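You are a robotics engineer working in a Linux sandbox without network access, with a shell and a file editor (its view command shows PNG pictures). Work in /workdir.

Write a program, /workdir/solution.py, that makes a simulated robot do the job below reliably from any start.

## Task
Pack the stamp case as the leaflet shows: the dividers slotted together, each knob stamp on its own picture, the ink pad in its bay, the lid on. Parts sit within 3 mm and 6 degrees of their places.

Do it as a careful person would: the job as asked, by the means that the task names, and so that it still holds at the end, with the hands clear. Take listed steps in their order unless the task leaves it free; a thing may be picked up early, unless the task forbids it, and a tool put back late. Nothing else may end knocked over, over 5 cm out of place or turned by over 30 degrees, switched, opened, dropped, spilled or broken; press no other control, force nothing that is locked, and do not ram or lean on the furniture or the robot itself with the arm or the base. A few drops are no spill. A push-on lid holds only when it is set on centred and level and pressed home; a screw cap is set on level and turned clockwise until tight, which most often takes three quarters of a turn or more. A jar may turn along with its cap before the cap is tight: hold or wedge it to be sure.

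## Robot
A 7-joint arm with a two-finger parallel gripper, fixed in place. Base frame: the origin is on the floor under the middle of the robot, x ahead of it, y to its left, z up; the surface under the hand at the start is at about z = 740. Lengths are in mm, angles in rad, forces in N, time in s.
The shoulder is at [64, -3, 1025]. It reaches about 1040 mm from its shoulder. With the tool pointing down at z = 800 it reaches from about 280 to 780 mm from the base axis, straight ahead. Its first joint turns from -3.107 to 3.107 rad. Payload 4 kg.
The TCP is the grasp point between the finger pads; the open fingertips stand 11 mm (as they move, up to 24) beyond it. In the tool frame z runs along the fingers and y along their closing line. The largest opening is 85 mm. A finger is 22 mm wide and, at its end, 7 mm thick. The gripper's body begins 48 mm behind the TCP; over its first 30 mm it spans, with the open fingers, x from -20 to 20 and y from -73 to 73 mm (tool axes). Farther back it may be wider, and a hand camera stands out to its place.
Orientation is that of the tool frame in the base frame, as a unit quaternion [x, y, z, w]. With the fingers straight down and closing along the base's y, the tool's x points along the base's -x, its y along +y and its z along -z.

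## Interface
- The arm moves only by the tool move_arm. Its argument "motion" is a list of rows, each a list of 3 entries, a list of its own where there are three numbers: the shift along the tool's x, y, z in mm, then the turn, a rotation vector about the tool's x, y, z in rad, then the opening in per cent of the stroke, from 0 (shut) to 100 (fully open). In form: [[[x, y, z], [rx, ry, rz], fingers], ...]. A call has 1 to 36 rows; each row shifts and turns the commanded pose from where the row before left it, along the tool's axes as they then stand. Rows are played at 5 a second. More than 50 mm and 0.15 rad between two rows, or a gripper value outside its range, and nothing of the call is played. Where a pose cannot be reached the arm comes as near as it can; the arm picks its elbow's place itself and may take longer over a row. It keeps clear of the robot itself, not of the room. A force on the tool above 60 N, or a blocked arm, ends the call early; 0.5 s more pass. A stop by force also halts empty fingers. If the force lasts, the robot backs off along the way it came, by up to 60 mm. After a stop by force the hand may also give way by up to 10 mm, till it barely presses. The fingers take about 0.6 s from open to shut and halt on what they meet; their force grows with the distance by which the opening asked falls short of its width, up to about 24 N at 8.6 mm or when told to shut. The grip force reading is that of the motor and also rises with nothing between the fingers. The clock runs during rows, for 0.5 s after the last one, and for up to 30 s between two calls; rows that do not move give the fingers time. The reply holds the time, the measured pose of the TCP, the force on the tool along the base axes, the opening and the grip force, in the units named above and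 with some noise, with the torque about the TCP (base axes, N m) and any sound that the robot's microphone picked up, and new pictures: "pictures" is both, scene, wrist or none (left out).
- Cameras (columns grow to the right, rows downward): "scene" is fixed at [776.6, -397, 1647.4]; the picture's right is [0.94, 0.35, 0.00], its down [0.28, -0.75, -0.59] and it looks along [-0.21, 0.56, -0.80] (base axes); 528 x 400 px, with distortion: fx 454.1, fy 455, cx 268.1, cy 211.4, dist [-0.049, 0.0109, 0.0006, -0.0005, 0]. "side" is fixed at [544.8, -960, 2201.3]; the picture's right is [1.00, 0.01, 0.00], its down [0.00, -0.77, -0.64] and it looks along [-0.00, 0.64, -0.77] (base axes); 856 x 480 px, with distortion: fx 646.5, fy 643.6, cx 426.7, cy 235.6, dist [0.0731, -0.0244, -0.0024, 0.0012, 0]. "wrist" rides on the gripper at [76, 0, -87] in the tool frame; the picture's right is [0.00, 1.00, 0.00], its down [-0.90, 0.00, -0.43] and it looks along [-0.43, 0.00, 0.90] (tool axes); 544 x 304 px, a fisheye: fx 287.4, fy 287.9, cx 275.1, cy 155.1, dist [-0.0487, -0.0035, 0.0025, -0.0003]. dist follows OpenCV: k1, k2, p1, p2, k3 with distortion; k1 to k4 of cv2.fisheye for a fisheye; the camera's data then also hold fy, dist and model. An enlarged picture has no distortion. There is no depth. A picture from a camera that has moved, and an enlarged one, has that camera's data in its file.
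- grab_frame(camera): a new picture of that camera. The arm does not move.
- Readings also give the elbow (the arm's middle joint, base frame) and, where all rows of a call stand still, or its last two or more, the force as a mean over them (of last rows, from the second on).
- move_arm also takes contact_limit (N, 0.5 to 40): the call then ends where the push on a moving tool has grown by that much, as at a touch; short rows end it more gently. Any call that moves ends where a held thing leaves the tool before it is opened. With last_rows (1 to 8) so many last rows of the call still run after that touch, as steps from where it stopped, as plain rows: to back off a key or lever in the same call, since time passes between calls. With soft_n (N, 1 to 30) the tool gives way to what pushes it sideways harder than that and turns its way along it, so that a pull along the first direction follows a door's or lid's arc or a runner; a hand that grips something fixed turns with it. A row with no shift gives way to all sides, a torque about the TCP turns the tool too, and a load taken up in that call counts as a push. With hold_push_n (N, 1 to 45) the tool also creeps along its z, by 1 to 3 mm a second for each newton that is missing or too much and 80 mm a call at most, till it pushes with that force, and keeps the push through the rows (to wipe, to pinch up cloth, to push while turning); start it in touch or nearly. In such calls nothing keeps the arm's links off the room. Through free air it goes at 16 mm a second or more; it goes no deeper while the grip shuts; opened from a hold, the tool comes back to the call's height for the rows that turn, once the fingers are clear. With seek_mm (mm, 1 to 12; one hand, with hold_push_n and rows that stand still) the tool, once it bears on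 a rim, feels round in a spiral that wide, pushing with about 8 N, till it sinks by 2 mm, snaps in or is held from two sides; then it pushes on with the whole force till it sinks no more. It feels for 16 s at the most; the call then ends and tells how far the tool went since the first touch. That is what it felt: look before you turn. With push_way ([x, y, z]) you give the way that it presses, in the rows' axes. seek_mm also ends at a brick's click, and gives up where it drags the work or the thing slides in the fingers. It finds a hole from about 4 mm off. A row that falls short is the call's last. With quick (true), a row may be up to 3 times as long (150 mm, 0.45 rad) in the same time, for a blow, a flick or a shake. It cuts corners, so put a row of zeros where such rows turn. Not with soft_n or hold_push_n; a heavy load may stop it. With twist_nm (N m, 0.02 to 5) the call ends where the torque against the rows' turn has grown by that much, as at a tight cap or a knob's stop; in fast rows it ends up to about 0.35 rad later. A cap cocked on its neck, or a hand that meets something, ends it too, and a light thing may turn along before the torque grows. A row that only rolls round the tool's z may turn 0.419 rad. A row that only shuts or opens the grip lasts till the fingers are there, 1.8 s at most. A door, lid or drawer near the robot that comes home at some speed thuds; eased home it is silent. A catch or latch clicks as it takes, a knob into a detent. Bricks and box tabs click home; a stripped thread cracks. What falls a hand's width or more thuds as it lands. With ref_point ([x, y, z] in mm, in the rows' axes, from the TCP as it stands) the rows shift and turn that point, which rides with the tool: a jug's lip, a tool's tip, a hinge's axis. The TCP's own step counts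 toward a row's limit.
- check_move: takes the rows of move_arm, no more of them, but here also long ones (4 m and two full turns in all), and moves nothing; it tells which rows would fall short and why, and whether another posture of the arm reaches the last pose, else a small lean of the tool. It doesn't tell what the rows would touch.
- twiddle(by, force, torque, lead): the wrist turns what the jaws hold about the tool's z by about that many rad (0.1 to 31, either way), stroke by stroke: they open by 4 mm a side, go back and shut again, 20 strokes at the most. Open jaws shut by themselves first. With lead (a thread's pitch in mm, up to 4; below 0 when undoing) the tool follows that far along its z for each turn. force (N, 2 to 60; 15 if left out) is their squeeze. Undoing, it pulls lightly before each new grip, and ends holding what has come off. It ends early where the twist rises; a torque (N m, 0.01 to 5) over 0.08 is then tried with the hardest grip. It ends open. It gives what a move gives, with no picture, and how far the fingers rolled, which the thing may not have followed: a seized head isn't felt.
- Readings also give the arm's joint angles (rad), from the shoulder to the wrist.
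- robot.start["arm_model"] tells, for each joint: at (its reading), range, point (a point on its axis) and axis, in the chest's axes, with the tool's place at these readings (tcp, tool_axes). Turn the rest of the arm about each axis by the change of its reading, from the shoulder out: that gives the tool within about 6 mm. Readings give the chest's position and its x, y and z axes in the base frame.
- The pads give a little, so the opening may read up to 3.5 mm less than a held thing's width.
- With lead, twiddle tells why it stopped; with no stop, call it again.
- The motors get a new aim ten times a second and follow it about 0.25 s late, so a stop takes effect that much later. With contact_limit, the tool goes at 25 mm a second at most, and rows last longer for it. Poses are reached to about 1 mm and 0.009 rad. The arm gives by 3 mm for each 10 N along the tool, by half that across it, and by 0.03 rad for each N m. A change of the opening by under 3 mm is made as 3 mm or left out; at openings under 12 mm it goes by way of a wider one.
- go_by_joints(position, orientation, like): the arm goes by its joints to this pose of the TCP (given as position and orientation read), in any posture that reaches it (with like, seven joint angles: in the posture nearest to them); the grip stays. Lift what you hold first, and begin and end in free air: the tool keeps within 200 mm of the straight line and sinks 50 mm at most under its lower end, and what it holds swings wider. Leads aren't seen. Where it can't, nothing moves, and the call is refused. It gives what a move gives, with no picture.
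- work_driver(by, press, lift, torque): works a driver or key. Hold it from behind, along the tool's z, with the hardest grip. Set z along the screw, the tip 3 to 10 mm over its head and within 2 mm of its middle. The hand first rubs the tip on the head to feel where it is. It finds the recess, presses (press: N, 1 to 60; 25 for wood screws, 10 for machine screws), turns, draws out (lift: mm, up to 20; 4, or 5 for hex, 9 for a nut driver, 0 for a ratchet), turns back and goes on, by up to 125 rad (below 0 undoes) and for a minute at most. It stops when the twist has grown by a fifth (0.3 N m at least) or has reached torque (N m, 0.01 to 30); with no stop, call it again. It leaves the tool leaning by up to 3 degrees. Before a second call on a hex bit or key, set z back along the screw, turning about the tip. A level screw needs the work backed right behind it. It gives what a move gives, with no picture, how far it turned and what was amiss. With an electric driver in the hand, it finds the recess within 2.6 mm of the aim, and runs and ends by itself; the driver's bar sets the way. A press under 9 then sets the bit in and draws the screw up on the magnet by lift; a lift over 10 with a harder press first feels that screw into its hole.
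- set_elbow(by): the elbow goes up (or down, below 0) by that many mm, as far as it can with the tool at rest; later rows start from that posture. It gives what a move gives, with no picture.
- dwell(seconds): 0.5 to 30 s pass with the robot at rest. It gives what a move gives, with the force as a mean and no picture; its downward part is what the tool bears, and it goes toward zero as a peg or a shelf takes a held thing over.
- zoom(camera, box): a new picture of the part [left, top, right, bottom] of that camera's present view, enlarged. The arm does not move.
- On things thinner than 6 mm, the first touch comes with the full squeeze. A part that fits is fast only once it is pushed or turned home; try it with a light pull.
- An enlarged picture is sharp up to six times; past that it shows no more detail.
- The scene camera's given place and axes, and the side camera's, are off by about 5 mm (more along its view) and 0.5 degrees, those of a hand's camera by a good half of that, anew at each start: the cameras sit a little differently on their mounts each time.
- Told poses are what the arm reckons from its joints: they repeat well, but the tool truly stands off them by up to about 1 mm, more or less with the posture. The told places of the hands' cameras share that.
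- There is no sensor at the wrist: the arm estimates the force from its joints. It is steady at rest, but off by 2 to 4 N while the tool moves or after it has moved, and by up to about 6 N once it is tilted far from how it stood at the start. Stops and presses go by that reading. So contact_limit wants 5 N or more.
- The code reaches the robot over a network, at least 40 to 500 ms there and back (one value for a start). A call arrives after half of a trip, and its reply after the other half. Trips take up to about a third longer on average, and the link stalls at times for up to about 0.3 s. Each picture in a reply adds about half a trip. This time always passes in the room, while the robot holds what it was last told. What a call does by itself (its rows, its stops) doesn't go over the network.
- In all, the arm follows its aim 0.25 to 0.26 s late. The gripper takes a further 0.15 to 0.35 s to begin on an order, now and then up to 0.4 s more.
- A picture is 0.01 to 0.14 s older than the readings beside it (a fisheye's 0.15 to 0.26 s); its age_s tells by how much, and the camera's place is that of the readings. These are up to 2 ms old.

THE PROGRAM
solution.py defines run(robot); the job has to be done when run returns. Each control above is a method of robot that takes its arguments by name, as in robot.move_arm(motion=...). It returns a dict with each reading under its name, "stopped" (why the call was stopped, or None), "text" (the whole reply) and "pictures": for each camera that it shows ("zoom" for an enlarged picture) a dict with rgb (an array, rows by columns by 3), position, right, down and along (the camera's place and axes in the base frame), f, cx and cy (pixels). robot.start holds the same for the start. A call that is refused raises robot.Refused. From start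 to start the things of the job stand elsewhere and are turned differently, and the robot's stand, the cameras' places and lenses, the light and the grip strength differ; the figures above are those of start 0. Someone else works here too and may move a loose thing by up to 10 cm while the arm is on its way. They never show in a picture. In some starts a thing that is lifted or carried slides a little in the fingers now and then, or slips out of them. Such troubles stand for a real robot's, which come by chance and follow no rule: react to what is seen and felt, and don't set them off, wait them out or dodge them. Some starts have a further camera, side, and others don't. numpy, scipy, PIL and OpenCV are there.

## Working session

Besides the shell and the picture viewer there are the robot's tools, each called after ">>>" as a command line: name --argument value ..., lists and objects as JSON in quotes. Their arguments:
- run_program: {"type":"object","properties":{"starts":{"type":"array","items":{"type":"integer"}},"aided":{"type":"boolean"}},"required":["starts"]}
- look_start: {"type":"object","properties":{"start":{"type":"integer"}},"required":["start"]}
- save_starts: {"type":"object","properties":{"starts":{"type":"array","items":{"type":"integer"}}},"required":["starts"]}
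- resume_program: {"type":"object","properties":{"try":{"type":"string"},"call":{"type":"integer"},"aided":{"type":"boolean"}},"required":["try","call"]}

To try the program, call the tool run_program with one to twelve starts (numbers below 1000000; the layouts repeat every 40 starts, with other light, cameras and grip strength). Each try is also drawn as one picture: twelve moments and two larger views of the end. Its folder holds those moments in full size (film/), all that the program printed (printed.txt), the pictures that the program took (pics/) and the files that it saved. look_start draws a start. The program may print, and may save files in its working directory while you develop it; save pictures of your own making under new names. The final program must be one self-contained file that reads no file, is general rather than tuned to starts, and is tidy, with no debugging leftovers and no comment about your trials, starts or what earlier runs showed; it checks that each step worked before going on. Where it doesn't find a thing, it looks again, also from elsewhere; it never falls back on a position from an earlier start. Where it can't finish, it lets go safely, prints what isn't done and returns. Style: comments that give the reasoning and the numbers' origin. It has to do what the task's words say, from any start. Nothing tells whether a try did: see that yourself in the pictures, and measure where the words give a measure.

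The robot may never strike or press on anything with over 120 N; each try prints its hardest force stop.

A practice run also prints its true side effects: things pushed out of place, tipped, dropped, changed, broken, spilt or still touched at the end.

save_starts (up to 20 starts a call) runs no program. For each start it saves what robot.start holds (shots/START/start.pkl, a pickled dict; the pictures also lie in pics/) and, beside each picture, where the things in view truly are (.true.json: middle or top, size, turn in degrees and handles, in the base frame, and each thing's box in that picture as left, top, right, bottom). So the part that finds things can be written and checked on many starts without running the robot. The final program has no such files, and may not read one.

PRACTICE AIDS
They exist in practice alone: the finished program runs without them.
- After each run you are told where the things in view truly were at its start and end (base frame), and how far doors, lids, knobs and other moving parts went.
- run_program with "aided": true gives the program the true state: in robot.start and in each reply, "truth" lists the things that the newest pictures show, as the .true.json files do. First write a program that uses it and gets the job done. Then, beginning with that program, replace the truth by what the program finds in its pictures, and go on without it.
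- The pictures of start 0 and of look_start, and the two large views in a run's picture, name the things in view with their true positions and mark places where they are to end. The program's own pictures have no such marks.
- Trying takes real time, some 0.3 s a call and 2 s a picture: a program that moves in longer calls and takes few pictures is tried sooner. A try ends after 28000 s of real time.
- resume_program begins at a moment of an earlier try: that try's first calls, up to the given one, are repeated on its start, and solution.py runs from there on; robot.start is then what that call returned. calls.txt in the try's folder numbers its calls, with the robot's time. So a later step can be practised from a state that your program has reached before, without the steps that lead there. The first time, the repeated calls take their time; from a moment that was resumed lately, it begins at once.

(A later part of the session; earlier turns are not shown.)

View /workdir/runs/038_start139/film.png

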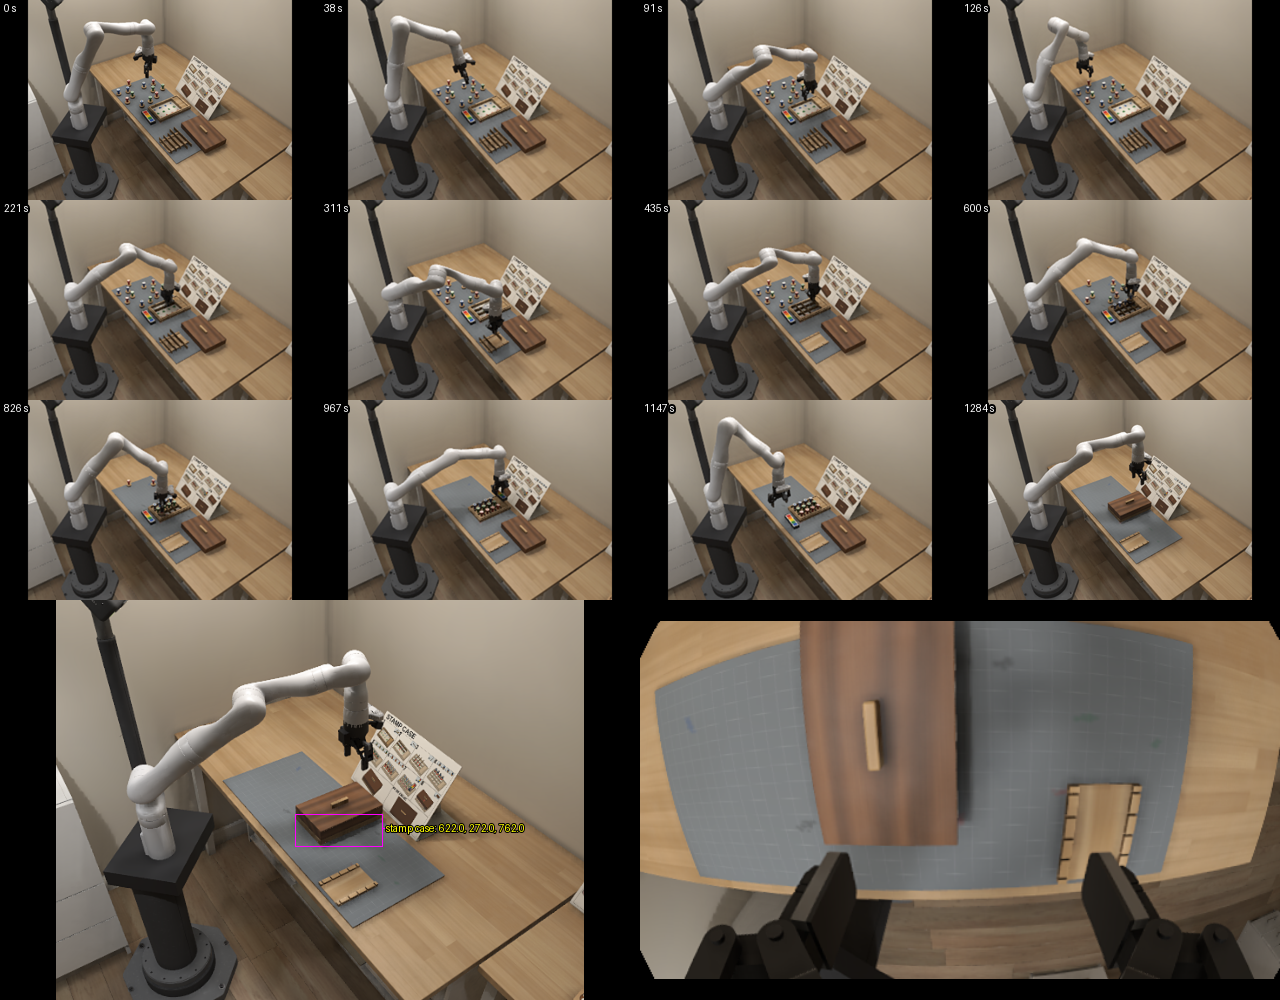

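```bash
cd /workdir && sed -n 520,1060p solution.py
```

```text
# ---------------------------------------------------------------------------- the card

INK_STEP, INK_HALF = 0.15, 15.0     # a printed picture is under 28 mm wide


def card_ink(view, case, cell):
    """Where a cell of the card is printed (a mask), or None if it isn't all in sight."""
    around = CELLS[cell] + circle(13, 0, 12)[:, :3]
    if (not view.sees(carry(case, around)).all()
            or hidden(around, carry(inverse(case), view.eye), CASE.solids).any()):
        return None
    image = cv2.GaussianBlur(view.flat(case @ shift(*CELLS[cell]), INK_HALF, INK_STEP), (0, 0), 1)
    image = image / np.percentile(image, 70, axis=(0, 1))
    channel = CELL_CHANNEL[cell]
    tint = image[..., channel] - np.delete(image, channel, 2).max(2)
    _, labels = cv2.connectedComponents(np.uint8(tint > 0.5 * np.percentile(tint, 93)))
    border = np.r_[0, labels[[0, -1]].ravel(), labels[:, [0, -1]].ravel()]
    mask = ~np.isin(labels, border)
    return mask if 0.06 < mask.mean() < 0.5 and tint[mask].mean() > 0.06 else None


def centre_on_card(view, case):
    """Shifts a rough pose of the case by up to 20 mm, until the blue and the green pictures lie in
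    their cells. (The red row is left out, since the wood is reddish too.)"""
    ink = cv2.GaussianBlur(np.clip(purity(view.flat(case, 130, 1.0)), 0, 0.3), (0, 0), 4)
    merit = sum(ink[y:y + 41, x:x + 41, channel]
                for (x, y, _), channel in zip(np.int_(INK_CENTRES + 110.5), CELL_CHANNEL[:8]))
    return case @ shift(*np.array(cv2.minMaxLoc(merit)[3]) - 20)


def calibrate(views, case):
    """The error of the camera's mount and the case's pose, from the card seen from many sides.
    Also returns the mean misfit in mm."""
    sightings = []
    for view in views:
        rough = centre_on_card(view, case)
        for cell in range(len(CELLS)):
            mask = card_ink(view, rough, cell)
            if mask is not None:
                row, column = np.array(ndimage.center_of_mass(mask)) * INK_STEP - INK_HALF
                pixel = view.project(carry(rough, CELLS[cell] + [column, row, 0]))
                sightings.append((view, cell, pixel))

    def misfit(x):
        for view in views:
            view.remount(nudge(x[:6]))
        centres = carry(case @ nudge(x[6:]), INK_CENTRES)
        errors = [(view.project(centres[cell]) - pixel) * norm(centres[cell] - view.eye) / view.f
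                  for view, cell, pixel in sightings]
        # The mount is off by some 3 mm and 0.005 rad; a sighting by some 0.3 mm.
        return np.concatenate(errors + [0.3 * x[:3] / 3, 0.3 * x[3:6] / 0.005])

    x = least_squares(misfit, np.zeros(12), loss="soft_l1", f_scale=0.3, x_scale="jac").x
    errors = norm(misfit(x)[:-6].reshape(-1, 2))
    return nudge(x[:6]), case @ nudge(x[6:]), errors.mean() if len(errors) > 50 else np.inf


def outline(coverage, spacing=3.0):
    """Edge points round a printed picture, about its middle, with the paper on their left."""
    edges = []
    rise = np.dstack([cv2.Sobel(coverage, -1, *order, ksize=5) for order in ((1, 0), (0, 1))]) / 128
    for contour in cv2.findContours(np.uint8(coverage > 0.5), cv2.RETR_LIST,
                                    cv2.CHAIN_APPROX_NONE)[0]:
        for column, row in contour[::int(spacing / INK_STEP), 0]:
            inward = rise[row, column]
            back = (coverage[row, column] - 0.5) * inward / max(inward @ inward, 0.01)
            x, y = (np.array([column, row]) - back) * INK_STEP - INK_HALF
            edges.append([x, y, 0, *unit(np.array([-inward[1], inward[0]])), 0, 1])
    return np.array(edges)


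def moved(edges, offset):
    return edges + np.r_[offset, 0, 0, 0, 0]


class Card:
    """The twelve pictures as read from the case's floor, to be matched with the stamps' tops."""

    STAMP_SCALE = 0.735     # a stamp's picture over the card's

    def __init__(self):
        self.outlines, self.spectra, self.white = [], [], np.ones(3)

    def learn(self, views, case):
        self.outlines, self.spectra = [], []
        for cell in range(len(CELLS)):
            masks = [m for m in (card_ink(view, case, cell) for view in views) if m is not None]
            if not masks:
                raise Failure(f"the card's {CELL_NAMES[cell]} wasn't seen")
            coverage = cv2.GaussianBlur(np.float32(np.mean(masks, 0)), (0, 0), 1.5)
            self.outlines.append(moved(outline(coverage), CELLS[cell]))
            self.spectra.append(self.spectrum(coverage))
        paper = np.vstack([view.colours(carry(case, CELLS[4:7] + [PITCH / 2, 0, 0]))
                           for view in views])
        self.white = np.median(paper / paper.mean(1, keepdims=True), 0)

    @staticmethod
    def spectrum(ink):
        """Rings of the picture, transformed so that one product compares all turns at once."""
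        middle = INK_HALF / INK_STEP
        rings = cv2.warpPolar(cv2.GaussianBlur(ink, (0, 0), 1.5), (45, 360), (middle, middle),
                              0.93 * middle, cv2.INTER_LINEAR)
        area = np.arange(45) + 0.5
        rings = (rings - np.average(rings.mean(0), weights=area)) * np.sqrt(area)
        return np.fft.rfft(rings / (np.linalg.norm(rings) + 1e-9), axis=0)

    def match(self, view, stamp):
        """How the stamp's picture correlates with each cell's, at each degree of turn."""
        scale = self.STAMP_SCALE
        image = view.flat(stamp @ shift(z=STAMP_HEIGHT), INK_HALF * scale, INK_STEP * scale)
        # Glare takes the ink's colour away and shadows fake its darkness, so both count.
        spectrum = (0.6 * self.spectrum(-paleness(image, self.white))
                    + 0.4 * self.spectrum(-image.min(2)))
        return np.array([np.fft.irfft((spectrum * own.conj()).sum(1)) for own in self.spectra])


# ---------------------------------------------------------------------------- the stamps

def spot_stamps(views, white):
    """Standing stamps in distant pictures: (middle of the top, colour channel) for each."""
    z, half = TABLE_Z + STAMP_HEIGHT + 5, 420
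    ring = circle(DISC_RADIUS, 0, 24)[:, :2]
    sightings = []
    for view in views:
        plane = shift(*view.on_level(view.size / 2, z))
        image = view.flat(plane, half, 1.0) / np.float32(white)
        pale = np.log(cv2.GaussianBlur(image.min(2), (0, 0), 0.8) + 20)
        dx, dy = cv2.Sobel(pale, -1, 1, 0) / 8, cv2.Sobel(pale, -1, 0, 1) / 8
        merit = np.zeros_like(pale)
        for x, y in ring:       # a white disc gets darker outward all round its rim
            fall = np.clip(-(dx * x + dy * y) / DISC_RADIUS / 0.08, -1, 1)
            merit += np.roll(fall, (-round(y), -round(x)), (0, 1)) / len(ring)
        peaks = (merit > 0.6) & (merit == ndimage.maximum_filter(merit, 15))
        for row, column in np.argwhere(peaks):
            top = carry(plane, [column - half, row - half, 0])
            knob = top + np.vstack([circle(r, depth, 16)[:, :3] for r, depth in
                                    ((2, 0), (5, 0), (11.6, 0), (12, -6), (6, -25))])
            votes = (purity(view.colours(knob) / white) > [0.45, 0.15, 0.2]).sum(0)
            if view.sees(top[None])[0]:
                sightings.append((top, votes))
    stamps = []
    while sightings:
        # Only what truly is at a stamp's height falls on the same spot from two places.
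        same = [norm(top - sightings[0][0]) < 9 for top, _ in sightings]
        tops, votes = zip(*itertools.compress(sightings, same))
        if len(tops) > 1 and np.max(votes) > 8:
            stamps.append((np.mean(tops, 0), int(np.sum(votes, 0).argmax())))
        sightings = [item for item, taken in zip(sightings, same) if not taken]
    return stamps


def paleness(image, white):
    """1 for white or grey and near 0 for a strong colour, in light and in shadow alike."""
    image = image / np.float32(white) + 5
    return image.min(-1) / image.max(-1)


def top_of(stamp):
    return carry(stamp, STAMP_HEIGHT * UP)


def find_discs(view):
    """Stamp poses for the white ellipses in a close picture; each could lean either of two ways."""
    image = cv2.GaussianBlur(view.rgb, (0, 0), 1.2).min(2)
    # Between the fingers a disc is dim, but it is always brighter than the ring round it.
    nearby, brightest = ndimage.maximum_filter(image, 7), np.percentile(image, 99.7)
    found = []
    for mask in ([image > share * nearby for share in (0.7, 0.8, 0.88)]
                 + [image > share * brightest for share in (0.6, 0.4)]):
        for contour in cv2.findContours(np.uint8(mask), cv2.RETR_LIST, cv2.CHAIN_APPROX_NONE)[0]:
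            if len(contour) < 60:
                continue
            rays = view.rays(contour[:, 0])
            facing = shift(*view.eye) @ turn(*swing(UP, -unit(rays.mean(0))))
            local = rays @ facing[:3, :3]
            flat = np.float32(-1000 * local[:, :2] / local[:, 2:])
            middle, (narrow, wide), degrees = cv2.fitEllipse(flat)
            axes = turn(z=np.radians(degrees))
            radii = norm((flat - middle) @ axes[:2, :2] / [narrow / 2 + 1e-6, wide / 2 + 1e-6])
            if not radii.std() < 0.025 or narrow <= 0.3 * wide:
                continue
            top = facing @ shift(*np.array([*middle, -1000]) * 2 * DISC_RADIUS / wide) @ axes
            if top[2, 3] > TABLE_Z and all(norm(top[:3, 3] - top_of(other)) > 5 for other in found):
                found += [top @ turn(y=side * np.arccos(narrow / wide)) @ shift(z=-STAMP_HEIGHT)
                          for side in (-1, 1)]
    return found


def fit_top(view, shape, stamp, freedom=FREE, reach=0.6):
    """Fits a stamp by its disc. It is turned about the disc, so that a tilt doesn't shift it."""
    lowered = Shape([moved(shape.edges, -STAMP_HEIGHT * UP)])
    top, share = fit([view], lowered, stamp @ shift(z=STAMP_HEIGHT), freedom, reach)
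    return top @ shift(z=-STAMP_HEIGHT), share


def read_stamps(view, card, expected=None):
    """The stamps whose pictures can be read in a close picture, as {cell: pose}.

    `expected` is a (cell, pose); right there, that stamp's picture may be dim or glaring.
    """
    found, poses = {}, find_discs(view)
    if expected:
        poses += [slide_to_edges([view], DISC, expected[1] @ shift(z=z), 5) for z in (0, -5)]
    for pose in poses:
        for reach in (1.2, 0.5):
            pose, share = fit_top(view, DISC, pose, reach=reach)
        likeness = card.match(view, pose)
        cell, degrees = np.unravel_index(likeness.argmax(), likeness.shape)
        awaited = expected and cell == expected[0] and apart(pose, expected[1]) < 10
        if share < 0.6 or likeness.max() < (0.35 if awaited else 0.78):
            continue
        # Of the two ways that an ellipse may lean, the right one has the foot's rim under it.
        footed = fit_top(view, FOOT, pose, np.array([.1, .1, .1, .05, .05, .001]), reach=2.0)[1]
        merit, pose = likeness.max() + share + footed, pose @ turn(z=np.radians(degrees))
        if merit > found.get(cell, (0, None))[0]:
            found[cell] = merit, pose
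    return {cell: pose for cell, (_, pose) in found.items()}


# ---------------------------------------------------------------------------- fallen parts
# A part that has slipped from the fingers may lie in any way. So many poses are scored at
# once against pictures from several sides, and the best ones are improved by trial.

class Evidence:
    """Layers of scores from 0 to 1 over a picture; NaN where the hand is in the way."""

    def __init__(self, view, layers):
        self.view = view
        grid = np.mgrid[:view.size[1]:4, :view.size[0]:4][::-1]
        seen = view.sees(view.eye + 300 * view.rays(grid.reshape(2, -1).T)).reshape(grid.shape[1:])
        seen = np.kron(seen, np.ones((4, 4), bool))[:view.size[1], :view.size[0]]
        self.layers = np.where(seen, np.float32(layers), np.float32("nan"))

    def at(self, pixels, layer):
        pixels = np.int32(np.clip(pixels + 0.5, 0, self.view.size - 1))
        return self.layers[layer, pixels[..., 1], pixels[..., 0]]


def showing(evidence, point):
    return [item for item in evidence if item.view.sees(point[None])[0]]


def carry_all(poses, points):
    return points @ poses[:, :3, :3].transpose(0, 2, 1) + poses[:, None, :3, 3]


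def eye_in(poses, view):
    return (view.eye - poses[:, None, :3, 3]) @ poses[:, :3, :3]


def mean_score(scores, weights, least):
    """The weighted mean over views and points. Up to a weight of `least`, the unseen scores 0."""
    weights = np.where(np.isnan(scores), 0, weights)
    return np.nansum(weights * scores, (0, 2)) / np.maximum(weights.sum((0, 2)), least)


def climb(score, poses, middle, spread, keep=3):
    """Takes the best few poses and tries ever smaller random changes about the part's middle on
    them. Returns the best merit and its pose."""
    random, poses = np.random.default_rng(0), np.reshape(poses, (-1, 4, 4))
    poses = np.array(distinct(zip(score(poses), poses), keep, 15))
    for size in np.geomspace(1, 0.08, 16):
        changes = [np.eye(4)] + [shift(*middle) @ nudge(change) @ shift(*-middle)
                                 for change in random.normal(0, size, (50, 6)) * spread]
        tries = poses[:, None] @ changes
        merit = score(tries.reshape(-1, 4, 4)).reshape(len(poses), -1)
        poses = tries[np.arange(len(poses)), merit.argmax(1)]
    return merit.max(), poses[merit.max(1).argmax()]


# log(red / green) and log(green / blue), taking the card for white: the red, green and blue
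# knobs, then the stamps' rubber, wood, and white or grey.
TINTS = np.float32([(0.95, 0.08), (-0.5, 0.43), (-0.45, -0.5), (0.55, 0.15), (0.17, 0.24), (0, 0)])
RUBBER, WOOD, WHITE = 3, 4, 5
HEAD = np.array([0, 0, 44.0])
STAMP_SPREAD = np.array([4, 4, 4, 0.2, 0.2, 0])


def materials(view, white):
    """One layer for each of the TINTS, that tells where the picture is nearest to it."""
    tint = -np.diff(np.log(cv2.GaussianBlur(view.rgb, (0, 0), 0.7) / np.float32(white) + 6))
    nearest = np.argmin([((tint - own) ** 2).sum(2) for own in TINTS], 0)
    return Evidence(view, [cv2.GaussianBlur(np.float32(nearest == k), (0, 0), view.f / 400)
                           for k in range(len(TINTS))])


def stamp_scorer(evidence, knob):
    """Scores poses by how much of the pictures the stamp's surface would explain, in sq cm."""
    # Rings of ten points: radius, height, the normal's outward and upward parts, area, material.
    table = np.repeat([
        (7, 0, 0, -1, 3.8, RUBBER), (15, 0, 0, -1, 6.4, RUBBER), (20, 5, 1, 0, 7.5, WOOD),
        (20, 11.5, 1, 0, 7.5, WOOD), (17.5, 14, 0, 1, 6.4, WOOD), (11, 14, 0, 1, 4.6, WOOD),
        (7, 18, 1, 0, 4.4, knob), (7, 28, 1, 0, 4.4, knob), (9.6, 35.5, 0.7, -0.7, 4.2, knob),
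        (12.2, 40.5, 1, 0, 5, knob), (12.2, 48.5, 1, 0, 5, knob), (9, 51, 0, 1, 2.3, WHITE)], 10, 0)
    outward = np.tile(circle(1, 0, 10)[:, :3], (len(table) // 10, 1))
    material = np.int_(table[:, 5])
    points, normals = (outward * table[:, [k]] + UP * table[:, [k + 1]] for k in (0, 2))
    gain = np.array([1, 1, 1, 0.5, 0.15, 1])[material]      # wood is everywhere, so it says little

    def score(poses):
        totals = []
        for item in evidence:
            sight = unit(eye_in(poses, item.view) - HEAD / 2)
            area = 0.1 * table[:, 4] * np.maximum((sight * normals).sum(2), 0)
            for radius, z in ((FOOT_RADIUS, 5), (FOOT_RADIUS, 12), (7, 24), (HEAD_RADIUS, 44)):
                ahead = (z - points[:, 2]) / (sight[..., 2] + 1e-9)     # is it behind this disc?
                crossing = points[:, :2] + ahead[..., None] * sight[..., :2]
                area = area * ((ahead <= 0) | ((crossing ** 2).sum(2) > radius ** 2))
            match = item.at(item.view.project(carry_all(poses, points)), material)
            total = np.nansum(area * (match * gain - 0.6 * (1 - match)), 1)
            totals.append(np.where(np.isnan(match).mean(1) < 0.3, total, np.nan))
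        sunk = np.maximum(TABLE_Z - 2 - carry_all(poses, points)[..., 2].min(1), 0)
        return mean_score(np.array(totals)[..., None], 1, 2) - 0.2 * sunk

    return score


def sphere(count):
    """Turns that take the z axis to directions spread evenly all round."""
    k = np.arange(count) + 0.5
    return [turn(z=2.4 * n) @ turn(y=np.arccos(1 - 2 * n / count)) for n in k]


def find_stamps(evidence, knob):
    """Rough poses, the best first, of the stamps of one colour. Their turn is left open."""
    aims = np.array([item.view.on_level(item.view.size * [0.5, 0.35], MAT_Z) for item in evidence])
    (x0, y0, _), (x1, y1, _) = aims.min(0) - 280, aims.max(0) + 280
    heads = np.mgrid[x0:x1:6, y0:y1:6, TABLE_Z + 12:MAT_Z + 80:10].reshape(3, -1).T
    votes = np.array([item.at(item.view.project(heads), knob) for item in evidence])
    votes = mean_score(votes[..., None], 1, 3)
    heads = heads[np.argsort(-votes)[:np.sum(votes > 0.4)]]
    ways, found = np.array(sphere(60)) @ shift(*-HEAD), []
    while len(heads) and len(found) < 16:
        close = norm((heads - heads[0]) * [1, 1, 0.4]) < 24
        poses = [shift(*head) @ ways for head in heads[close][:60:2]]
        score = stamp_scorer(showing(evidence, heads[0]), knob)
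        found.append(climb(score, poses, HEAD / 2, STAMP_SPREAD))
        heads = heads[~close]
    stamps = []
    for merit, pose in sorted(found, key=lambda item: -item[0]):
        if merit > 1.5 and all(norm(carry(pose - other, HEAD)) > 20 for other in stamps):
            stamps.append(pose)
    return stamps


DIRECTIONS = 12


def direction(way):
    """Sorts directions in a picture into classes of 15 degrees."""
    angle = np.arctan2(way[..., 1], way[..., 0])
    return np.int32(np.round(angle / np.pi * DIRECTIONS)) % DIRECTIONS


def new_edges(view, known):
    """The picture's edges by direction, less those of the known (shape, pose) pairs. A last layer
    tells where it has the warm colour of wood."""
    logs = np.log(cv2.GaussianBlur(view.rgb, (0, 0), 0.7) + 20)
    dx, dy = (cv2.Sobel(logs, -1, *order) / 8 for order in ((1, 0), (0, 1)))
    layers = np.float32([np.clip((norm(dy * c - dx * s) - 2 * norm(dx * c + dy * s)) / 0.05, 0, 1)
                         for c, s in circle(1, 0, 2 * DIRECTIONS)[:DIRECTIONS, :2].tolist()])
    scale = view.f / (view.eye[2] - MAT_Z)      # pixels to the mm
    for shape, pose in known:
        edges = shape.edges[~hidden(shape.points, carry(inverse(pose), view.eye), shape.solids)]
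        a, b = (view.project(carry(pose, edges[:, :3] + k * edges[:, 3:6])) for k in (-2, 2))
        strokes = np.int32(np.stack([a, b], 1).clip(-99, 999) + 0.5)
        for layer, ends in zip(direction(b - a), strokes):
            for k in (-1, 0, 1):
                cv2.polylines(layers[(layer + k) % DIRECTIONS], [ends], False, 0, int(4.5 * scale))
    layers = [np.minimum(2 * cv2.GaussianBlur(layer, (0, 0), 1.5 * scale), 1) for layer in layers]
    return Evidence(view, layers + [logs[..., 0] - logs[..., 2] > 0.3])


def find_lines(evidence):
    """Straight edges that several pictures agree on: (length, pose along it)."""
    z, slope = np.mgrid[TABLE_Z:MAT_Z + 100:3, -0.5:0.5:0.04].reshape(2, -1, 1)
    lines, steps = [], np.linspace(0, 1, 8)[:, None]
    for item in evidence:
        view = item.view
        for a, b in np.vstack([segments(view.rgb[..., channel]) for channel in (0, 2)]):
            length = norm(view.on_level(a, MAT_Z) - view.on_level(b, MAT_Z))
            if length < 25 or not item.at(a + steps * (b - a), direction(b - a)).mean() > 0.6:
                continue
            p = view.on_level(a, z - slope * length / 2)
            q = view.on_level(b, z + slope * length / 2)
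            scores = []
            for other in evidence:
                pixels = other.view.project(p[:, None] + steps * (q - p)[:, None])
                scores.append(other.at(pixels, direction(pixels[:, -1:] - pixels[:, :1])))
            merit = mean_score(np.array(scores), 1, 3 * len(steps))
            best = merit.argmax()
            if merit[best] > 0.7:
                x, y, rise = unit(q[best] - p[best]) * np.sign(q[best, 0] - p[best, 0])
                lines.append((length, shift(*(p[best] + q[best]) / 2)
                              @ turn(z=np.arctan2(y, x)) @ turn(y=-np.arcsin(rise))))
    return lines


class Face:
    """A flat face of a part, with long edges along x, to be found among a picture's edges.

    `groups` are (edge points, weight) pairs. Points that have no direction should look like wood,
    and those of negative weight shouldn't be on an edge. `long_edges` holds the (y, z) of two
    edges, and `rolls` the angles by which the part may be turned about them.
    """

    def __init__(self, groups, long_edges, rolls):
        self.edges = np.vstack([edges for edges, _ in groups])
        self.weights = np.concatenate([np.full(len(edges), weight) for edges, weight in groups])
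        self.long_edges, self.rolls = long_edges, rolls
        self.normal = unit(np.cross([1, 0, 0], [0, *np.subtract(*long_edges)]))

    def score(self, evidence, poses):
        here, ahead = (carry_all(poses, self.edges[:, :3] + k * self.edges[:, 3:6]) for k in (0, 1))
        shares, trust = [], []
        for item in evidence:
            pixels = item.view.project(here)
            ways = direction(item.view.project(ahead) - pixels)
            match = item.at(pixels, np.where(self.edges[:, 3:6].any(1), ways, DIRECTIONS))
            seen = np.isfinite(match) @ np.maximum(self.weights, 0)
            shares.append(np.nan_to_num(match) @ self.weights / (seen + 1e-6))
            # Seen edge on, the face would fit any one line.
            facing = np.abs(unit(eye_in(poses, item.view))[:, 0] @ self.normal)
            trust.append(np.isfinite(match).mean(1) * np.minimum(facing / 0.2, 1))
        sunk = np.maximum(TABLE_Z - 2 - here[..., 2].min(1), 0)
        return (mean_score(np.array(shares)[..., None], np.array(trust)[..., None],
                           min(0.6 * len(evidence), 2)) - 0.05 * sunk + 0.02 * poses[:, 2, 2])

    def climb(self, evidence, poses):
        return climb(functools.partial(self.score, evidence), poses, self.edges[:, :3].mean(0),
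                     [4, 2, 2, self.rolls[1] - self.rolls[0], 0.03, 0.03], keep=2)

    def find(self, evidence):
        """Its poses, the best first. A long edge is laid on each straight edge in sight, and the
        face is rolled about that and slid along it."""
        span, rough = np.ptp(self.edges[:, 0]), []
        ways = [turn(x=roll) @ shift(0, -y, -z) for roll in self.rolls for y, z in self.long_edges]
        for length, pose in find_lines(evidence):
            room = max(span - 0.8 * length, 8) / 2
            if length < 1.2 * span and len(showing(evidence, pose[:3, 3])) > 1:
                poses = np.vstack([pose @ shift(x) @ ways for x in np.arange(-room, room, 6)])
                merit = self.score(showing(evidence, pose[:3, 3]), poses)
                rough.append((merit.max(), pose[:3, 3], poses[np.argsort(-merit)[:100]]))
        found = [self.climb(showing(evidence, point), poses)
                 for _, point, poses in sorted(rough, key=lambda item: -item[0])[:50]]
        return distinct([(merit, pose) for merit, pose in found if merit > 0.55], 4, 15)


def divider_face(length):
    """Its outline and slots, wood between its long edges, and no such edges beyond its ends."""
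    x, top = length / 2, DIVIDER_HEIGHT
    slots, mouth = ((-PITCH, 0, PITCH), top) if length == LONG else ((-PITCH / 2, PITCH / 2), 0)
    return Face([(line((-x, 0, z), (x, 0, z), 8), 1) for z in (0, top)]
                + [(line((end, 0, 0), (end, 0, top)), 1) for end in (-x, x)]
                + [(line((slot, 0, top / 2), (slot, 0, mouth), 3), 1) for slot in slots]
                + [(line((-x, 0, z), (x, 0, z), 14) * [1, 1, 1, 0, 0, 0, 0], 0.7) for z in (6, 20)]
                + [(line((side * (x + 4), 0, z), (side * (x + 20), 0, z)), -1)
                   for side in (-1, 1) for z in (0, top)],
                [(0, 0), (0, top)], np.arange(0, 2 * np.pi, 0.2))


PAD_FACE = Face([(PAD.edges[::4], 1)],
                [(-17, PAD_HEIGHT), (17, PAD_HEIGHT)], np.arange(-6, 7) * 0.15)
LID_FACE = Face([(rectangle(*CASE_HALF, LID_HEIGHT, step=12), 1),
                 (rectangle(*HANDLE_HALF, HANDLE_TOP, step=6), 1)],
                [(side * CASE_HALF[1], LID_HEIGHT) for side in (-1, 1)], np.arange(-10, 11) * 0.05)


# ---------------------------------------------------------------------------- the arm

class Failure(Exception):
    """A step didn't work; the text says how."""


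class GiveUp(Exception):
    """A step of the leaflet can't be completed, so the later ones must not follow."""


class Dropped(Failure):
    def __init__(self):
        super().__init__("it slipped out of the fingers")


class Blocked(Failure):
    """Something is in the way, so there is no use in trying again at once."""


# From robot.start["arm_model"]: the shoulder, upper arm, forearm, and wrist to TCP.
SHOULDER = np.array([60.0, 0.0, 1025.0])
UPPER_ARM, FOREARM, HAND = 420.8, 314.4, 309.5
STROKE = 85.0
FINGERS_DOWN = turn(x=np.pi)
SKYLINE = 815.0     # 8 mm over the tallest loose things: packed stamps and the lid's handle


def posture(tool):
    """With the elbow up: spare reach in mm, the wrist's bend and the hand's roll."""
    way = carry(tool, -HAND * UP) - SHOULDER
    distance = norm(way)
    at_wrist = np.arccos(np.clip((FOREARM ** 2 + distance ** 2 - UPPER_ARM ** 2)
                                 / (2 * FOREARM * distance), -1, 1))
    forearm = carry(turn(*at_wrist * unit(np.cross(UP, way))), unit(way))
    hinge = swing(forearm, tool[:3, 2])
    roll = np.arctan2(hinge @ tool[:3, 0], -hinge @ tool[:3, 1])
    return UPPER_ARM + FOREARM - distance, norm(hinge), roll


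def in_reach(tool):
    """Keeps clear of the straight and the folded arm, and of the wrist's limits (2.04, 3.05)."""
    spare, bend, roll = posture(tool)
    return 10 < spare < 450 and 0.15 < bend < 1.92 and abs(roll) < 2.75


def to_polar(tool):
    """Bearing, radius and height of the TCP, the hand's yaw from the bearing, and its lean."""
    x, y, _ = tool[:3, 3] - SHOULDER
    bearing = np.arctan2(y, x)
    facing = turn(z=-bearing) @ tool
    lean = swing(-UP, facing[:3, 2])
    roll = posture(tool)[2]
    yaw = roll + wrap(yaw_of(turn(*-lean) @ facing) - roll)
    return np.array([bearing, np.hypot(x, y), tool[2, 3], yaw, lean[0], lean[1]])


def from_polar(bearing, radius, z, yaw, lean_x, lean_y):
    return (shift(*SHOULDER[:2]) @ turn(z=bearing) @ shift(radius, 0, z) @ turn(lean_x, lean_y)
            @ turn(z=yaw) @ FINGERS_DOWN)


def along_arc(start, goal, shares, loaded):
    """Poses on a way round the base. The hand turns the way that keeps its last joint off the
    limits. If it is loaded its lean turns along with it, so that the load stays level."""
    ends, poses = np.array([to_polar(start), to_polar(goal)]), []
    for share in shares:
        *place, yaw = (1 - share, share) @ ends[:, :4]
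        leans = [turn(z=loaded * (yaw - end[3]))[:2, :2] @ end[4:] for end in ends]
        poses.append(from_polar(*place, yaw, *np.dot((1 - share, share), leans)))
    return poses
```

```bash
cd /workdir && sed -n 1060,1600p solution.py
```

```text
def way_back(tool, distance):
    """The shift that takes the fingers off a part: as nearly upward as their pads allow."""
    return shift(*distance * unit(UP - tool[2, 1] * tool[:3, 1]))


class Arm:
    """Moves to absolute poses and takes pictures with the hand camera."""

    def __init__(self, robot):
        self.robot, self.reply = robot, robot.start
        self.aim = self.pose            # rows count from the commanded pose, not the measured one
        self.opening = STROKE
        self.mount = np.eye(4)
        self.lens = robot.start["pictures"]["wrist"]
        self.camera = inverse(self.pose) @ camera_pose(self.lens)

    @property
    def pose(self):
        return frame(Rotation.from_quat(self.reply["orientation"]).as_matrix(),
                     self.reply["position"])

    @property
    def width(self):
        return self.reply["grip_width"]

    @property
    def force(self):
        return np.array(self.reply["contact_force"])

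    def play(self, poses, contact_limit=None):
        """Runs through the poses, one row each. Returns why it was stopped, or None."""
        options = {"contact_limit": contact_limit} if contact_limit else {}
        for first in range(0, len(poses), 36):
            batch = poses[first:first + 36]
            steps = [between(a, b) for a, b in zip([self.aim] + batch, batch)]
            rows = [[s[:3].tolist(), s[3:].tolist(), 100 * self.opening / STROKE] for s in steps]
            try:
                self.reply = self.robot.move_arm(motion=rows, **options)
            except self.robot.Refused:
                raise Failure("a move was refused") from None
            self.aim, stopped = batch[-1], self.reply["stopped"]
            if stopped:
                self.aim = self.pose
                if "left the tool" in stopped:
                    raise Dropped
                return stopped
        return None

    def straight(self, *goals, step=15.0, contact_limit=None):
        """Straight moves from goal to goal, at most `step` mm and a matching turn to a row."""
        poses = []
        for start, goal in zip((self.aim,) + goals, goals):
            way = between(start, goal)
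            count = int(max(norm(way[:3]) / step, norm(way[3:]) / min(0.012 * step, 0.14))) + 1
            poses += [start @ nudge(way * (k + 1) / count) for k in range(count)]
        return self.play(poses, contact_limit)

    def is_at(self, goal, tolerance):
        miss = between(goal, self.pose)
        return max(norm(miss[:3]), 130 * norm(miss[3:])) < tolerance     # 130: half the lid

    def unwind(self, goal):
        """Goes to a pose by the joints, to end with the elbow up and the hand off its limits."""
        try:
            self.reply = self.robot.go_by_joints(
                position=goal[:3, 3].tolist(),
                orientation=Rotation.from_matrix(goal[:3, :3]).as_quat().tolist(),
                like=[float(to_polar(goal)[0]), 0.6, 0, 1.4, 0, 1.2, float(posture(goal)[2])])
        except self.robot.Refused:
            self.straight(self.pose, step=45)
            raise Failure("the arm didn't reach the place") from None
        self.aim = goal

    def arc(self, goal):
        """A move round the base that starts and ends gently, and is slower with a load."""
        loaded = self.opening == 0
        longest = 30 if loaded else 45      # a row may have 50 mm and 0.15 rad
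        for count in itertools.count(2):
            shares = 0.5 - 0.5 * np.cos(np.linspace(0, np.pi, count))
            poses = along_arc(self.aim, goal, shares, loaded)
            steps = np.array([between(a, b) for a, b in zip(poses, poses[1:])])
            if norm(steps[:, :3]).max() < longest and norm(steps[:, 3:]).max() < 0.145:
                break
        # Still rows at the end: a picture is up to 0.26 s older than its readings.
        if self.play(poses[1:] + [goal] * 3):
            raise Failure("the arm was stopped on its way")
        # Turning the hand swings the elbow out, which would use up the wrist's bend in the end.
        if abs(self.reply["joint angles"][2]) > 0.7:
            self.reply = self.robot.set_elbow(by=300)
        if not self.is_at(goal, 15):    # a joint is at its limit
            self.unwind(goal)
        if not self.is_at(goal, 1.8):   # after a stop the commanded pose is only roughly known
            self.aim = self.pose
            self.straight(goal, goal, goal)

    def settle(self, goal, points, tolerance):
        """Trims the aim until points that ride on the tool are where the goal would put them.

        The joints come to rest in steps of 0.002 rad, so each new aim is missed anew by about
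        0.4 mm; the readings show by how much, and a slow move down then keeps its line.
        """
        for _ in range(14):
            pose = self.pose
            miss = norm((carry(goal, points) - carry(pose, points)) * [1, 1, 0.3]).max()
            if miss < tolerance:
                break
            twist = pose[:3, :3] @ between(pose, goal)[3:]
            self.play([frame(turn(*0.5 * twist)[:3, :3] @ self.aim[:3, :3],
                             self.aim[:3, 3] + 0.6 * (goal[:3, 3] - pose[:3, 3]))])
            tolerance *= 1.04

    def grip(self, opening):
        self.opening = float(np.clip(opening, 0, STROKE))
        self.play([self.aim] * 2)

    def withdraw(self):
        """Raises the empty hand clear of everything."""
        if self.aim[2, 3] < SKYLINE + 25:
            clear = way_back(self.aim, 20) @ self.aim
            self.straight(clear, raised(clear, max(SKYLINE + 25 - clear[2, 3], 0)))

    def look(self, points=None):
        """An enlarged picture that holds the points; without any, one of 80 degrees across."""
        height, width = self.lens["rgb"].shape[:2]
        middle = np.array([self.lens["cx"], self.lens["cy"]])
        low, high = np.array([middle[0] - 172, 0]), np.array([middle[0] + 172, height])
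        if points is not None:
            local = carry(inverse(self.pose @ self.camera @ self.mount), points)
            angle = np.arctan2(norm(local[:, :2]), local[:, 2])
            radius = self.lens["f"] * angle * (1 + self.lens["dist"][0] * angle ** 2)
            pixels = middle + unit(local[:, :2]) * radius[:, None]
            # The fisheye's far rim would stretch the picture until nothing is left of its middle.
            low = np.clip(pixels.min(0), [width / 2 - 185, 0], [width / 2 + 140, height - 45])
            high = np.clip(pixels.max(0), low + 45, [width / 2 + 185, height])
        reply = self.robot.zoom(camera="wrist", box=[int(v) for v in (*low, *high)])
        return View(reply["pictures"]["zoom"], self.mount, self.pose, self.width)

    def viewpoint(self, target, distance, yaw=0.0, lean=0.0, aside=0.0, ahead=0.27):
        """A tool pose that shows the target clear of the fingers, `aside` and `ahead` rad off their
        direction. `yaw` counts from the camera facing the robot; the hand leans outward by `lean`,
        or as its reach demands."""
        x, y, _ = target - SHOULDER
        sight = self.camera[:3, 3] + distance * unit(np.array([-ahead, aside, 1]))
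        for outward in sorted(np.arange(-8, 24) * 0.05, key=lambda angle: abs(angle - lean)):
            tool = from_polar(np.arctan2(y, x), np.hypot(x, y), target[2], yaw, 0, -outward)
            tool = tool @ shift(*-sight)
            tool = raised(tool, max(0.0, SKYLINE + 35 + 40 * abs(outward) - tool[2, 3]))
            if in_reach(tool):
                return tool
        raise Failure("there is no place to look from")


# ---------------------------------------------------------------------------- the things

class Thing:
    """Something on the table. `pose` is where it was last seen, or None."""

    distance = 260.0    # from where the camera sees all of it

    def __init__(self, name, shape, solids):
        self.name, self.shape, self.solids = name, shape, solids
        self.others = []        # everything else on the table
        self.pose = None
        self.rough = False      # after a fall its pose is good for gripping, but not for packing
        self.lost_at = None     # where the hand was when it slipped out

    def corners(self, pose, margin=0.0):
        """The corners of the box round it; the lower ones are at the even indices."""
        low, high = np.min(self.solids, (0, 1)), np.max(self.solids, (0, 1))
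        return carry(pose, list(itertools.product(*zip(low - margin, high + margin))))

    def lowest(self, pose):
        return self.corners(pose)[:, 2].min()

    def gap(self, a, b):
        """How far its corners go between two poses."""
        return norm(self.corners(a) - self.corners(b)).max()

    def neighbours(self):
        return [other for other in self.others if other.pose is not None]

    def blocked(self, points):
        """Which of the points lie inside other things."""
        inside, middle = np.zeros(len(points), bool), points.mean(0)
        for other in self.neighbours():
            if norm(other.pose[:3, 3] - middle) < 320:
                local = carry(inverse(other.pose), points)
                for low, high in other.solids:
                    inside |= ((local > low) & (local < high)).all(1)
        return inside

    def new_edges(self, views):
        return [new_edges(view, [(other.shape, other.pose) for other in self.neighbours()])
                for view in views]

    def candidates(self, views):
        """Rough poses at which distant pictures seem to show it, the likeliest first."""
        raise NotImplementedError

    def refit(self, views, guess):
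        """Its pose in close pictures if that is within some 10 mm of the guess, else None."""
        starts = [guess] + [slide_to_edges(views, self.shape, guess, reach) for reach in (5, 12)]
        fits = [fit(views, self.shape, fit(views, self.shape, start, reach=3)[0])
                for start in starts]
        # Of two fits that are about as good, the one nearer to the guess is the likelier.
        pose, share = max(fits, key=lambda result: result[1] - 0.01 * apart(result[0], guess))
        return pose if share > 0.55 else None

    def seen_at(self, pose):
        self.pose, self.lost_at = pose, None


class Holder(Thing):
    """The case or the rack. It stands level, and its contents go along if it is shifted."""

    distance = 300.0

    def __init__(self, name, shape):
        super().__init__(name, shape, shape.solids)
        self.contents = []

    def seen_at(self, pose):
        for part in self.contents:
            part.pose = pose @ inverse(self.pose) @ part.pose
        self.pose = pose

    def give_up(self, part):
        self.contents = [other for other in self.contents if other is not part]


class Case(Holder):
    def __init__(self):
        super().__init__("case", CASE)

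    def candidates(self, views):
        return search(views, CASE, RIM_Z, check_case)

    def refit(self, views, guess):
        shape = Shape([self.shape.edges], self.solids + [
            np.sort(carry(inverse(self.pose) @ part.pose, solid), 0)
            for part in self.contents for solid in part.solids])
        pose, share = fit(views, shape, slide_to_edges(views, shape, guess, 6), LEVEL)
        return upright(pose) if share > 0.55 else None


class Rack(Holder):
    def __init__(self):
        super().__init__("rack", rack_shape([]))
        self.stocked = False    # until the contents are listed, all five dividers are in it

    def filled_shape(self):
        places = [between(self.pose, divider.pose)[1] for divider in self.contents]
        return rack_shape([(length, y) for length, y in RACK_SLOTS
                           if not self.stocked or any(abs(y - place) < 5 for place in places)])

    def free_spot(self):
        """A place on the rails between the first two slots, clear of a divider in the second."""
        return self.pose @ shift(0, 57 if len(self.contents) > 3 else 49.5, RAIL_Z)

    def candidates(self, views):
        shape = self.filled_shape()
        return search(views, shape, shape.points[:, 2].max())

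    def refit(self, views, guess):
        # From afar it looks much the same when it is turned round, or shifted by a slot.
        shape = self.filled_shape()
        guess = slide_to_edges(views, shape, guess, 6)
        pose, share = max((fit(views, shape, guess @ shift(y=y) @ way_round, LEVEL)
                           for y in (0, -33, 33) for way_round in (np.eye(4), HALF_TURN)),
                          key=lambda result: result[1] + 0.06 * (self.gap(result[0], guess) < 15))
        return upright(pose) if share > 0.55 else None


class Part(Thing):
    """A thing to pack. `homes` are its poses in the case's frame (two if it may go in either way
    round)."""

    play = 2.5          # how far from its home it may be seen, to be sure of the task's 3 mm
    aim = 0.7           # how closely it is lined up: about half of what its place takes in
    seated = 3.5        # it is in once it gets this near; on the case's rim it stays 8 mm higher

    def __init__(self, name, shape, solids, homes):
        super().__init__(name, shape, solids)
        self.homes = homes
        self.origin = None      # where it stood before it was first lifted
        self.snags = []         # tool poses for gripping it that the hand didn't get to

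    def rise(self, pose):
        """How far to lift it so that it clears everything, even tipped by 0.12 rad in the hand."""
        return SKYLINE + 0.12 * np.max(self.solids, (0, 1))[0] - self.lowest(pose)

    def is_at(self, place):
        off = between(place, self.pose)
        proud = (self.corners(self.pose) - self.corners(place))[:, 2].max()
        return norm(off[:2]) < self.play and abs(off[5]) < 0.07 and proud < Part.play

    def pinches(self):
        """The ways to hold it for packing: (tool axes at the fingertips in its frame, width)."""
        raise NotImplementedError

    def all_pinches(self):
        """Those, and others that do for moving it about."""
        return self.pinches()

    def rests(self, grip, standing):
        """The attitudes in which it can be let go so that it ends standing, or else lying."""
        return [np.eye(4), HALF_TURN] if standing else []

    def resting(self, place, attitude):
        """Its pose when it touches a level place in that attitude."""
        return raised(place @ attitude, place[2, 3] - self.lowest(place @ attitude))

    def fits(self, pose):
        """Whether it would be clear of the other things there, give or take 3 mm."""
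        points = [point for low, high in self.solids
                  for point in itertools.product(*np.linspace(low + 3, high - 3, 15).T)]
        return not self.blocked(carry(pose, points) + 2 * UP).any()

    def way_in(self, grip, tries):
        """The poses through which it goes to its home after so many failed tries, in the home's
        frame. The first is 5 mm over the case's rim; the last presses it down."""
        aside = (0, 0.6, -0.6)[tries % 3]
        return [shift(0, aside, RIM_Z + 5 - self.homes[0][2, 3]), shift(0, aside, -1.5)]


def from_above(x, z, yaw):
    return shift(x, 0, z) @ turn(z=yaw) @ FINGERS_DOWN


class Divider(Part):
    aim = 0.45
    play = 4.0      # its ends are hidden, and only in its grooves can it be at the right height
    seated = 7.0    # its height in the hand is hard to see, and the grooves are 24 mm deep
    UPSIDE_DOWN = shift(z=DIVIDER_HEIGHT) @ turn(x=np.pi)

    def __init__(self, length, home):
        super().__init__("long divider" if length == LONG else "short divider",
                         divider_shape(length),
                         [block(length / 2, DIVIDER_THICK / 2, 0, DIVIDER_HEIGHT)],
                         [home, home @ HALF_TURN])
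        self.length, self.face = length, divider_face(length)
        self.slotted = False

    def pinches(self):
        # 70 mm from the end on the camera's side: that end stays in the picture, and the fingers
        # are between two slots. Their tips stay 7 mm over the floor.
        return [(from_above(side * (self.length / 2 - 70), 7, yaw), DIVIDER_THICK)
                for side, yaw in ((1, 0), (-1, np.pi))]

    def face_pinches(self):
        return [(from_above(x, 12, yaw), DIVIDER_THICK)
                for x in np.linspace(-0.45, 0.45, 13) * self.length for yaw in (0, np.pi)]

    def edge_pinches(self, places=(0, -5, 5), depths=(8,)):
        """Across its long edges, for when it lies flat. By default that is where it balances on a
        pad, with the fingertips well past it."""
        return [(shift(x, 0, DIVIDER_HEIGHT / 2) @ turn(x=side * np.pi / 2)
                 @ from_above(0, -depth, yaw), DIVIDER_HEIGHT)
                for x in places for depth in depths for side in (-1, 1) for yaw in (0, np.pi)]

    def all_pinches(self):
        return (self.edge_pinches(np.linspace(-0.45, 0.45, 13) * self.length, (8, 3.5))
                + [(self.UPSIDE_DOWN @ pinch, width) for pinch, width in self.face_pinches()])

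    def rests(self, grip, standing):
        # Flat, or upside down and leaning so far that it falls flat.
        return [turn(z=yaw) @ turn(x=side * roll) @ shift(z=-share * DIVIDER_HEIGHT)
                for yaw in (0, np.pi) for side in (-1, 1)
                for roll, share in ((np.pi / 2, 0.5), (2.5, 1)) if not standing]

    def way_in(self, grip, tries):
        """The grooves leave it only 0.7 mm of play lengthwise. So the end that the camera sees goes
        in first and is pushed against its groove's back; then the other end swings down."""
        side, aside = np.sign(grip[0, 0]), (0, 0.6, -0.6)[tries % 3]
        end, slope = shift(x=side * self.length / 2), side / self.length
        return [shift(side * push, aside, z) @ end @ turn(y=slope * rise) @ inverse(end)
                for push, z, rise in ((-1, 31, 11), (-1, 20, 11), (0.8, 20, 11), (1.2, 20, 0),
                                      (0.3, 17, 0), (0.3, -2.5, 0))]

    def candidates(self, views):
        self.rough = True
        return self.face.find(self.new_edges(views))

    def slide_to_ends(self, views, pose):
        """Slides it along its length to where the wood's warm colour ends. Its long edges say
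        nothing about that, and its ends are too short to draw the edge fit from afar."""
        steps = np.arange(-12, 12, 0.2)
        merit = np.zeros(len(steps))
        for view, side in itertools.product(views, (-1, 1)):
            # Seen from beyond its end, the outline ends with the lower corner, else with the upper.
            beyond = side * carry(inverse(pose), view.eye)[0] > self.length / 2 + side * steps
            points = carry(pose, np.c_[side * self.length / 2 + steps, 0 * steps,
                                       np.where(beyond, CHAMFER, DIVIDER_HEIGHT - 1)])
            colours = np.log(view.colours(points) + 10)
            fall = -side * ndimage.gaussian_filter1d(colours[:, 0] - colours[:, 2], 3, order=1)
            merit += np.maximum(fall, 0) * view.sees(points)
        return pose @ shift(x=steps[merit.argmax()]) if merit.max() > 0.02 else pose

    def refit(self, views, guess):
        if self.rough:
            merit, pose = self.face.climb(self.new_edges(views), [guess, guess @ self.UPSIDE_DOWN])
            return pose if merit > 0.7 else None
        held = apart(views[0].tool, guess) < 55
        pose = slide_to_edges(views, self.shape, guess, 1.5 if held else 5, lengthwise=0)
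        pose, _ = fit(views, self.shape, pose, np.array([0.01, 3, 0.5, 0.002, 0.002, 0.05]))
        if not self.slotted:    # the grooves hide its ends
            pose = self.slide_to_ends(views, pose)
        level = fit(views, self.shape, pose, np.array([1, 3, 0.3, 0.002, 0.002, 0.05]), reach=1)
        free = fit(views, self.shape, pose, np.array([1, 3, 4, 0.02, 0.06, 0.05]))
        # Seen edge on, its height shows only in its apparent thickness, to about 1.5 mm.
        pose, share = free if self.gap(free[0], level[0]) > 2.5 else level
        return pose if share > 0.6 else None


class Stamp(Part):
    distance = 170.0
    # These pictures look the same in so many positions. The lightning only nearly does: which way
    # up it is gets decided at its first reading, when no finger shades it.
    SYMMETRY = {"sun": 8, "blossom": 5, "diamond": 2, "lightning": 2}

    def __init__(self, cell, card):
        super().__init__(CELL_NAMES[cell] + " stamp", DISC,
                         [block(FOOT_RADIUS, 13, 0, 14), block(13, FOOT_RADIUS, 0, 14),
                          block(HEAD_RADIUS, HEAD_RADIUS, 14, STAMP_HEIGHT)], [shift(*CELLS[cell])])
        self.cell, self.card = cell, card

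    def lowest(self, pose):
        return carry(pose, np.vstack([circle(FOOT_RADIUS - 2, 0), circle(FOOT_RADIUS, 14),
                                      circle(HEAD_RADIUS, STAMP_HEIGHT)])[:, :3])[:, 2].min()

    def pinches(self):
        # The tips end just under the head: over the dividers, and with the disc in plain view.
        return [(from_above(0, 34, yaw), 2 * HEAD_RADIUS) for yaw in np.radians(range(0, 360, 15))]

    def all_pinches(self):
        return self.pinches() + [(shift(z=15) @ turn(z=yaw), 2 * FOOT_RADIUS)
                                 for yaw in np.radians(range(0, 360, 15))]

    def rests(self, grip, standing):
        # Its wide foot rights it from 0.35 rad with ease, and that spares the hand as much lean.
        tipped = [turn(*side * tilt * grip[:3, 1]) for side in (-1, 1)
                  for tilt in ((0, 0.35) if standing else (1.4, 1.75, 2.4))]
        if standing:
            return [turn(z=yaw) @ rest for yaw in np.radians(range(0, 360, 45)) for rest in tipped]
        return [turn(z=-np.arctan2(rest[1, 2], rest[0, 2])) @ rest for rest in tipped]  # head to +x

    def candidates(self, views):
        self.rough = True
        poses = find_stamps([materials(view, self.card.white) for view in views],
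                            CELL_CHANNEL[self.cell])
        # This drops the other stamps of its colour, and the pad's inks.
        return [pose for pose in poses if not self.blocked(carry(pose, [HEAD]) - 8 * UP)[0]]

    def refit(self, views, guess):
        taken = []
        for view in views:      # the next picture is only taken if this one doesn't do
            taken.append(view)
            pose = read_stamps(view, self.card, (self.cell, guess)).get(self.cell)
            if pose is not None and tilt_of(pose) < 0.6:
                folds = 1 if self.rough else self.SYMMETRY.get(CELL_NAMES[self.cell], 1)
                angle, self.rough = yaw_of(inverse(pose) @ guess), False
                return pose @ turn(z=angle - wrap(folds * angle) / folds)
        if not self.rough:
            return None
        score = stamp_scorer([materials(view, self.card.white) for view in taken],
                             CELL_CHANNEL[self.cell])
        merit, pose = climb(score, guess, HEAD / 2, STAMP_SPREAD)
        # Its turn is open; with its y axis level, one of the pinches is level too.
        return (pose @ turn(z=np.arctan2(pose[2, 1], pose[2, 0]))
                if merit > 2.5 and tilt_of(pose) > 0.4 else None)


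class Pad(Part):
    def __init__(self):
        super().__init__("ink pad", PAD, [block(*PAD_HALF, 0, PAD_HEIGHT)],
                         [shift(BAY_X, 0, BAY_Z) @ turn(z=np.pi / 2)])

    def pinches(self):
        # Its upper 14 mm stand out of the bay. There, a finger has most room between two stamps.
        return [(from_above(x, 12, yaw), 2 * PAD_HALF[1])
                for x in range(-40, 41, 4) for yaw in (0, np.pi)]

    def candidates(self, views):
        if self.origin is None:     # untouched, so it stands level
            yield from search(views, PAD, PAD_HEIGHT, check_pad)
        for pose in PAD_FACE.find(self.new_edges(views)):
            points = carry(pose, PAD.points)
            pose = check_pad(views[np.argmax([view.sees(points).sum() for view in views])], pose)
            if pose is not None:
                yield pose


class Lid(Part):
    distance, aim = 330.0, 1.0
    play = 15.0     # it hides the case, and only over the lip can it be at the right height

    def __init__(self):
        super().__init__("lid", LID, LID.solids, [shift(z=LID_Z), shift(z=LID_Z) @ HALF_TURN])

    def pinches(self):
        # By the handle's sides, or by its ends if the hand has to lean that way to reach it.
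        return [(from_above(0, LID_HEIGHT + 3, k * np.pi / 2), 2 * HANDLE_HALF[1 - k % 2])
                for k in range(4)]

    def way_in(self, grip, tries):
        """One corner goes down first, outside the lip, and is drawn against it: that lines up the
        opposite sides. Further tries draw it further, and the case slides along. The arm gives by
        some 0.5 mm for each newton, so the last pose presses it home with about 15 N."""
        corner, draw = shift(*LIP_HALF), 1.0 + 2 * min(tries, 2)
        return [corner @ shift(-inward, -inward, z)
                @ turn(-rise / LIP_HALF[1] / 2, rise / LIP_HALF[0] / 2) @ inverse(corner)
                for inward, z, rise in ((-3, 13.5, 7.5), (-3, 3.5, 7.5), (draw, 3.5, 7.5),
                                        (draw, 3.5, 0), (draw - 1, 2, 0), (draw - 1, -9, 0))]

    def covers(self, part):
        return (np.abs(between(self.pose, part.pose)[:2]) < np.add(CASE_HALF, 25)).all()

    def candidates(self, views):
        if self.origin is None:     # untouched, so it stands level
            yield from search(views, LID, LID_HEIGHT, check_lid)
        yield from LID_FACE.find(self.new_edges(views))


# ---------------------------------------------------------------------------- grip planning

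Plan = collections.namedtuple("Plan", "grip width opening goal")    # grip: tool in the part's frame


@functools.cache
def hand_points(opening):
    """Points at most 5 mm apart on the edges of the gripper's boxes and of the camera's."""
    points = []
    for low, high in gripper_solids(opening) + [block(22, 25, -125, -72, x=78)]:
        corners = np.array(list(itertools.product(*zip(low, high))))
        points += [corners] + [line(a, b, 3.0)[:, :3] for a, b in itertools.combinations(corners, 2)
                               if np.sum(a != b) == 1]
    return np.vstack(points)


def can_reach(tool):
```

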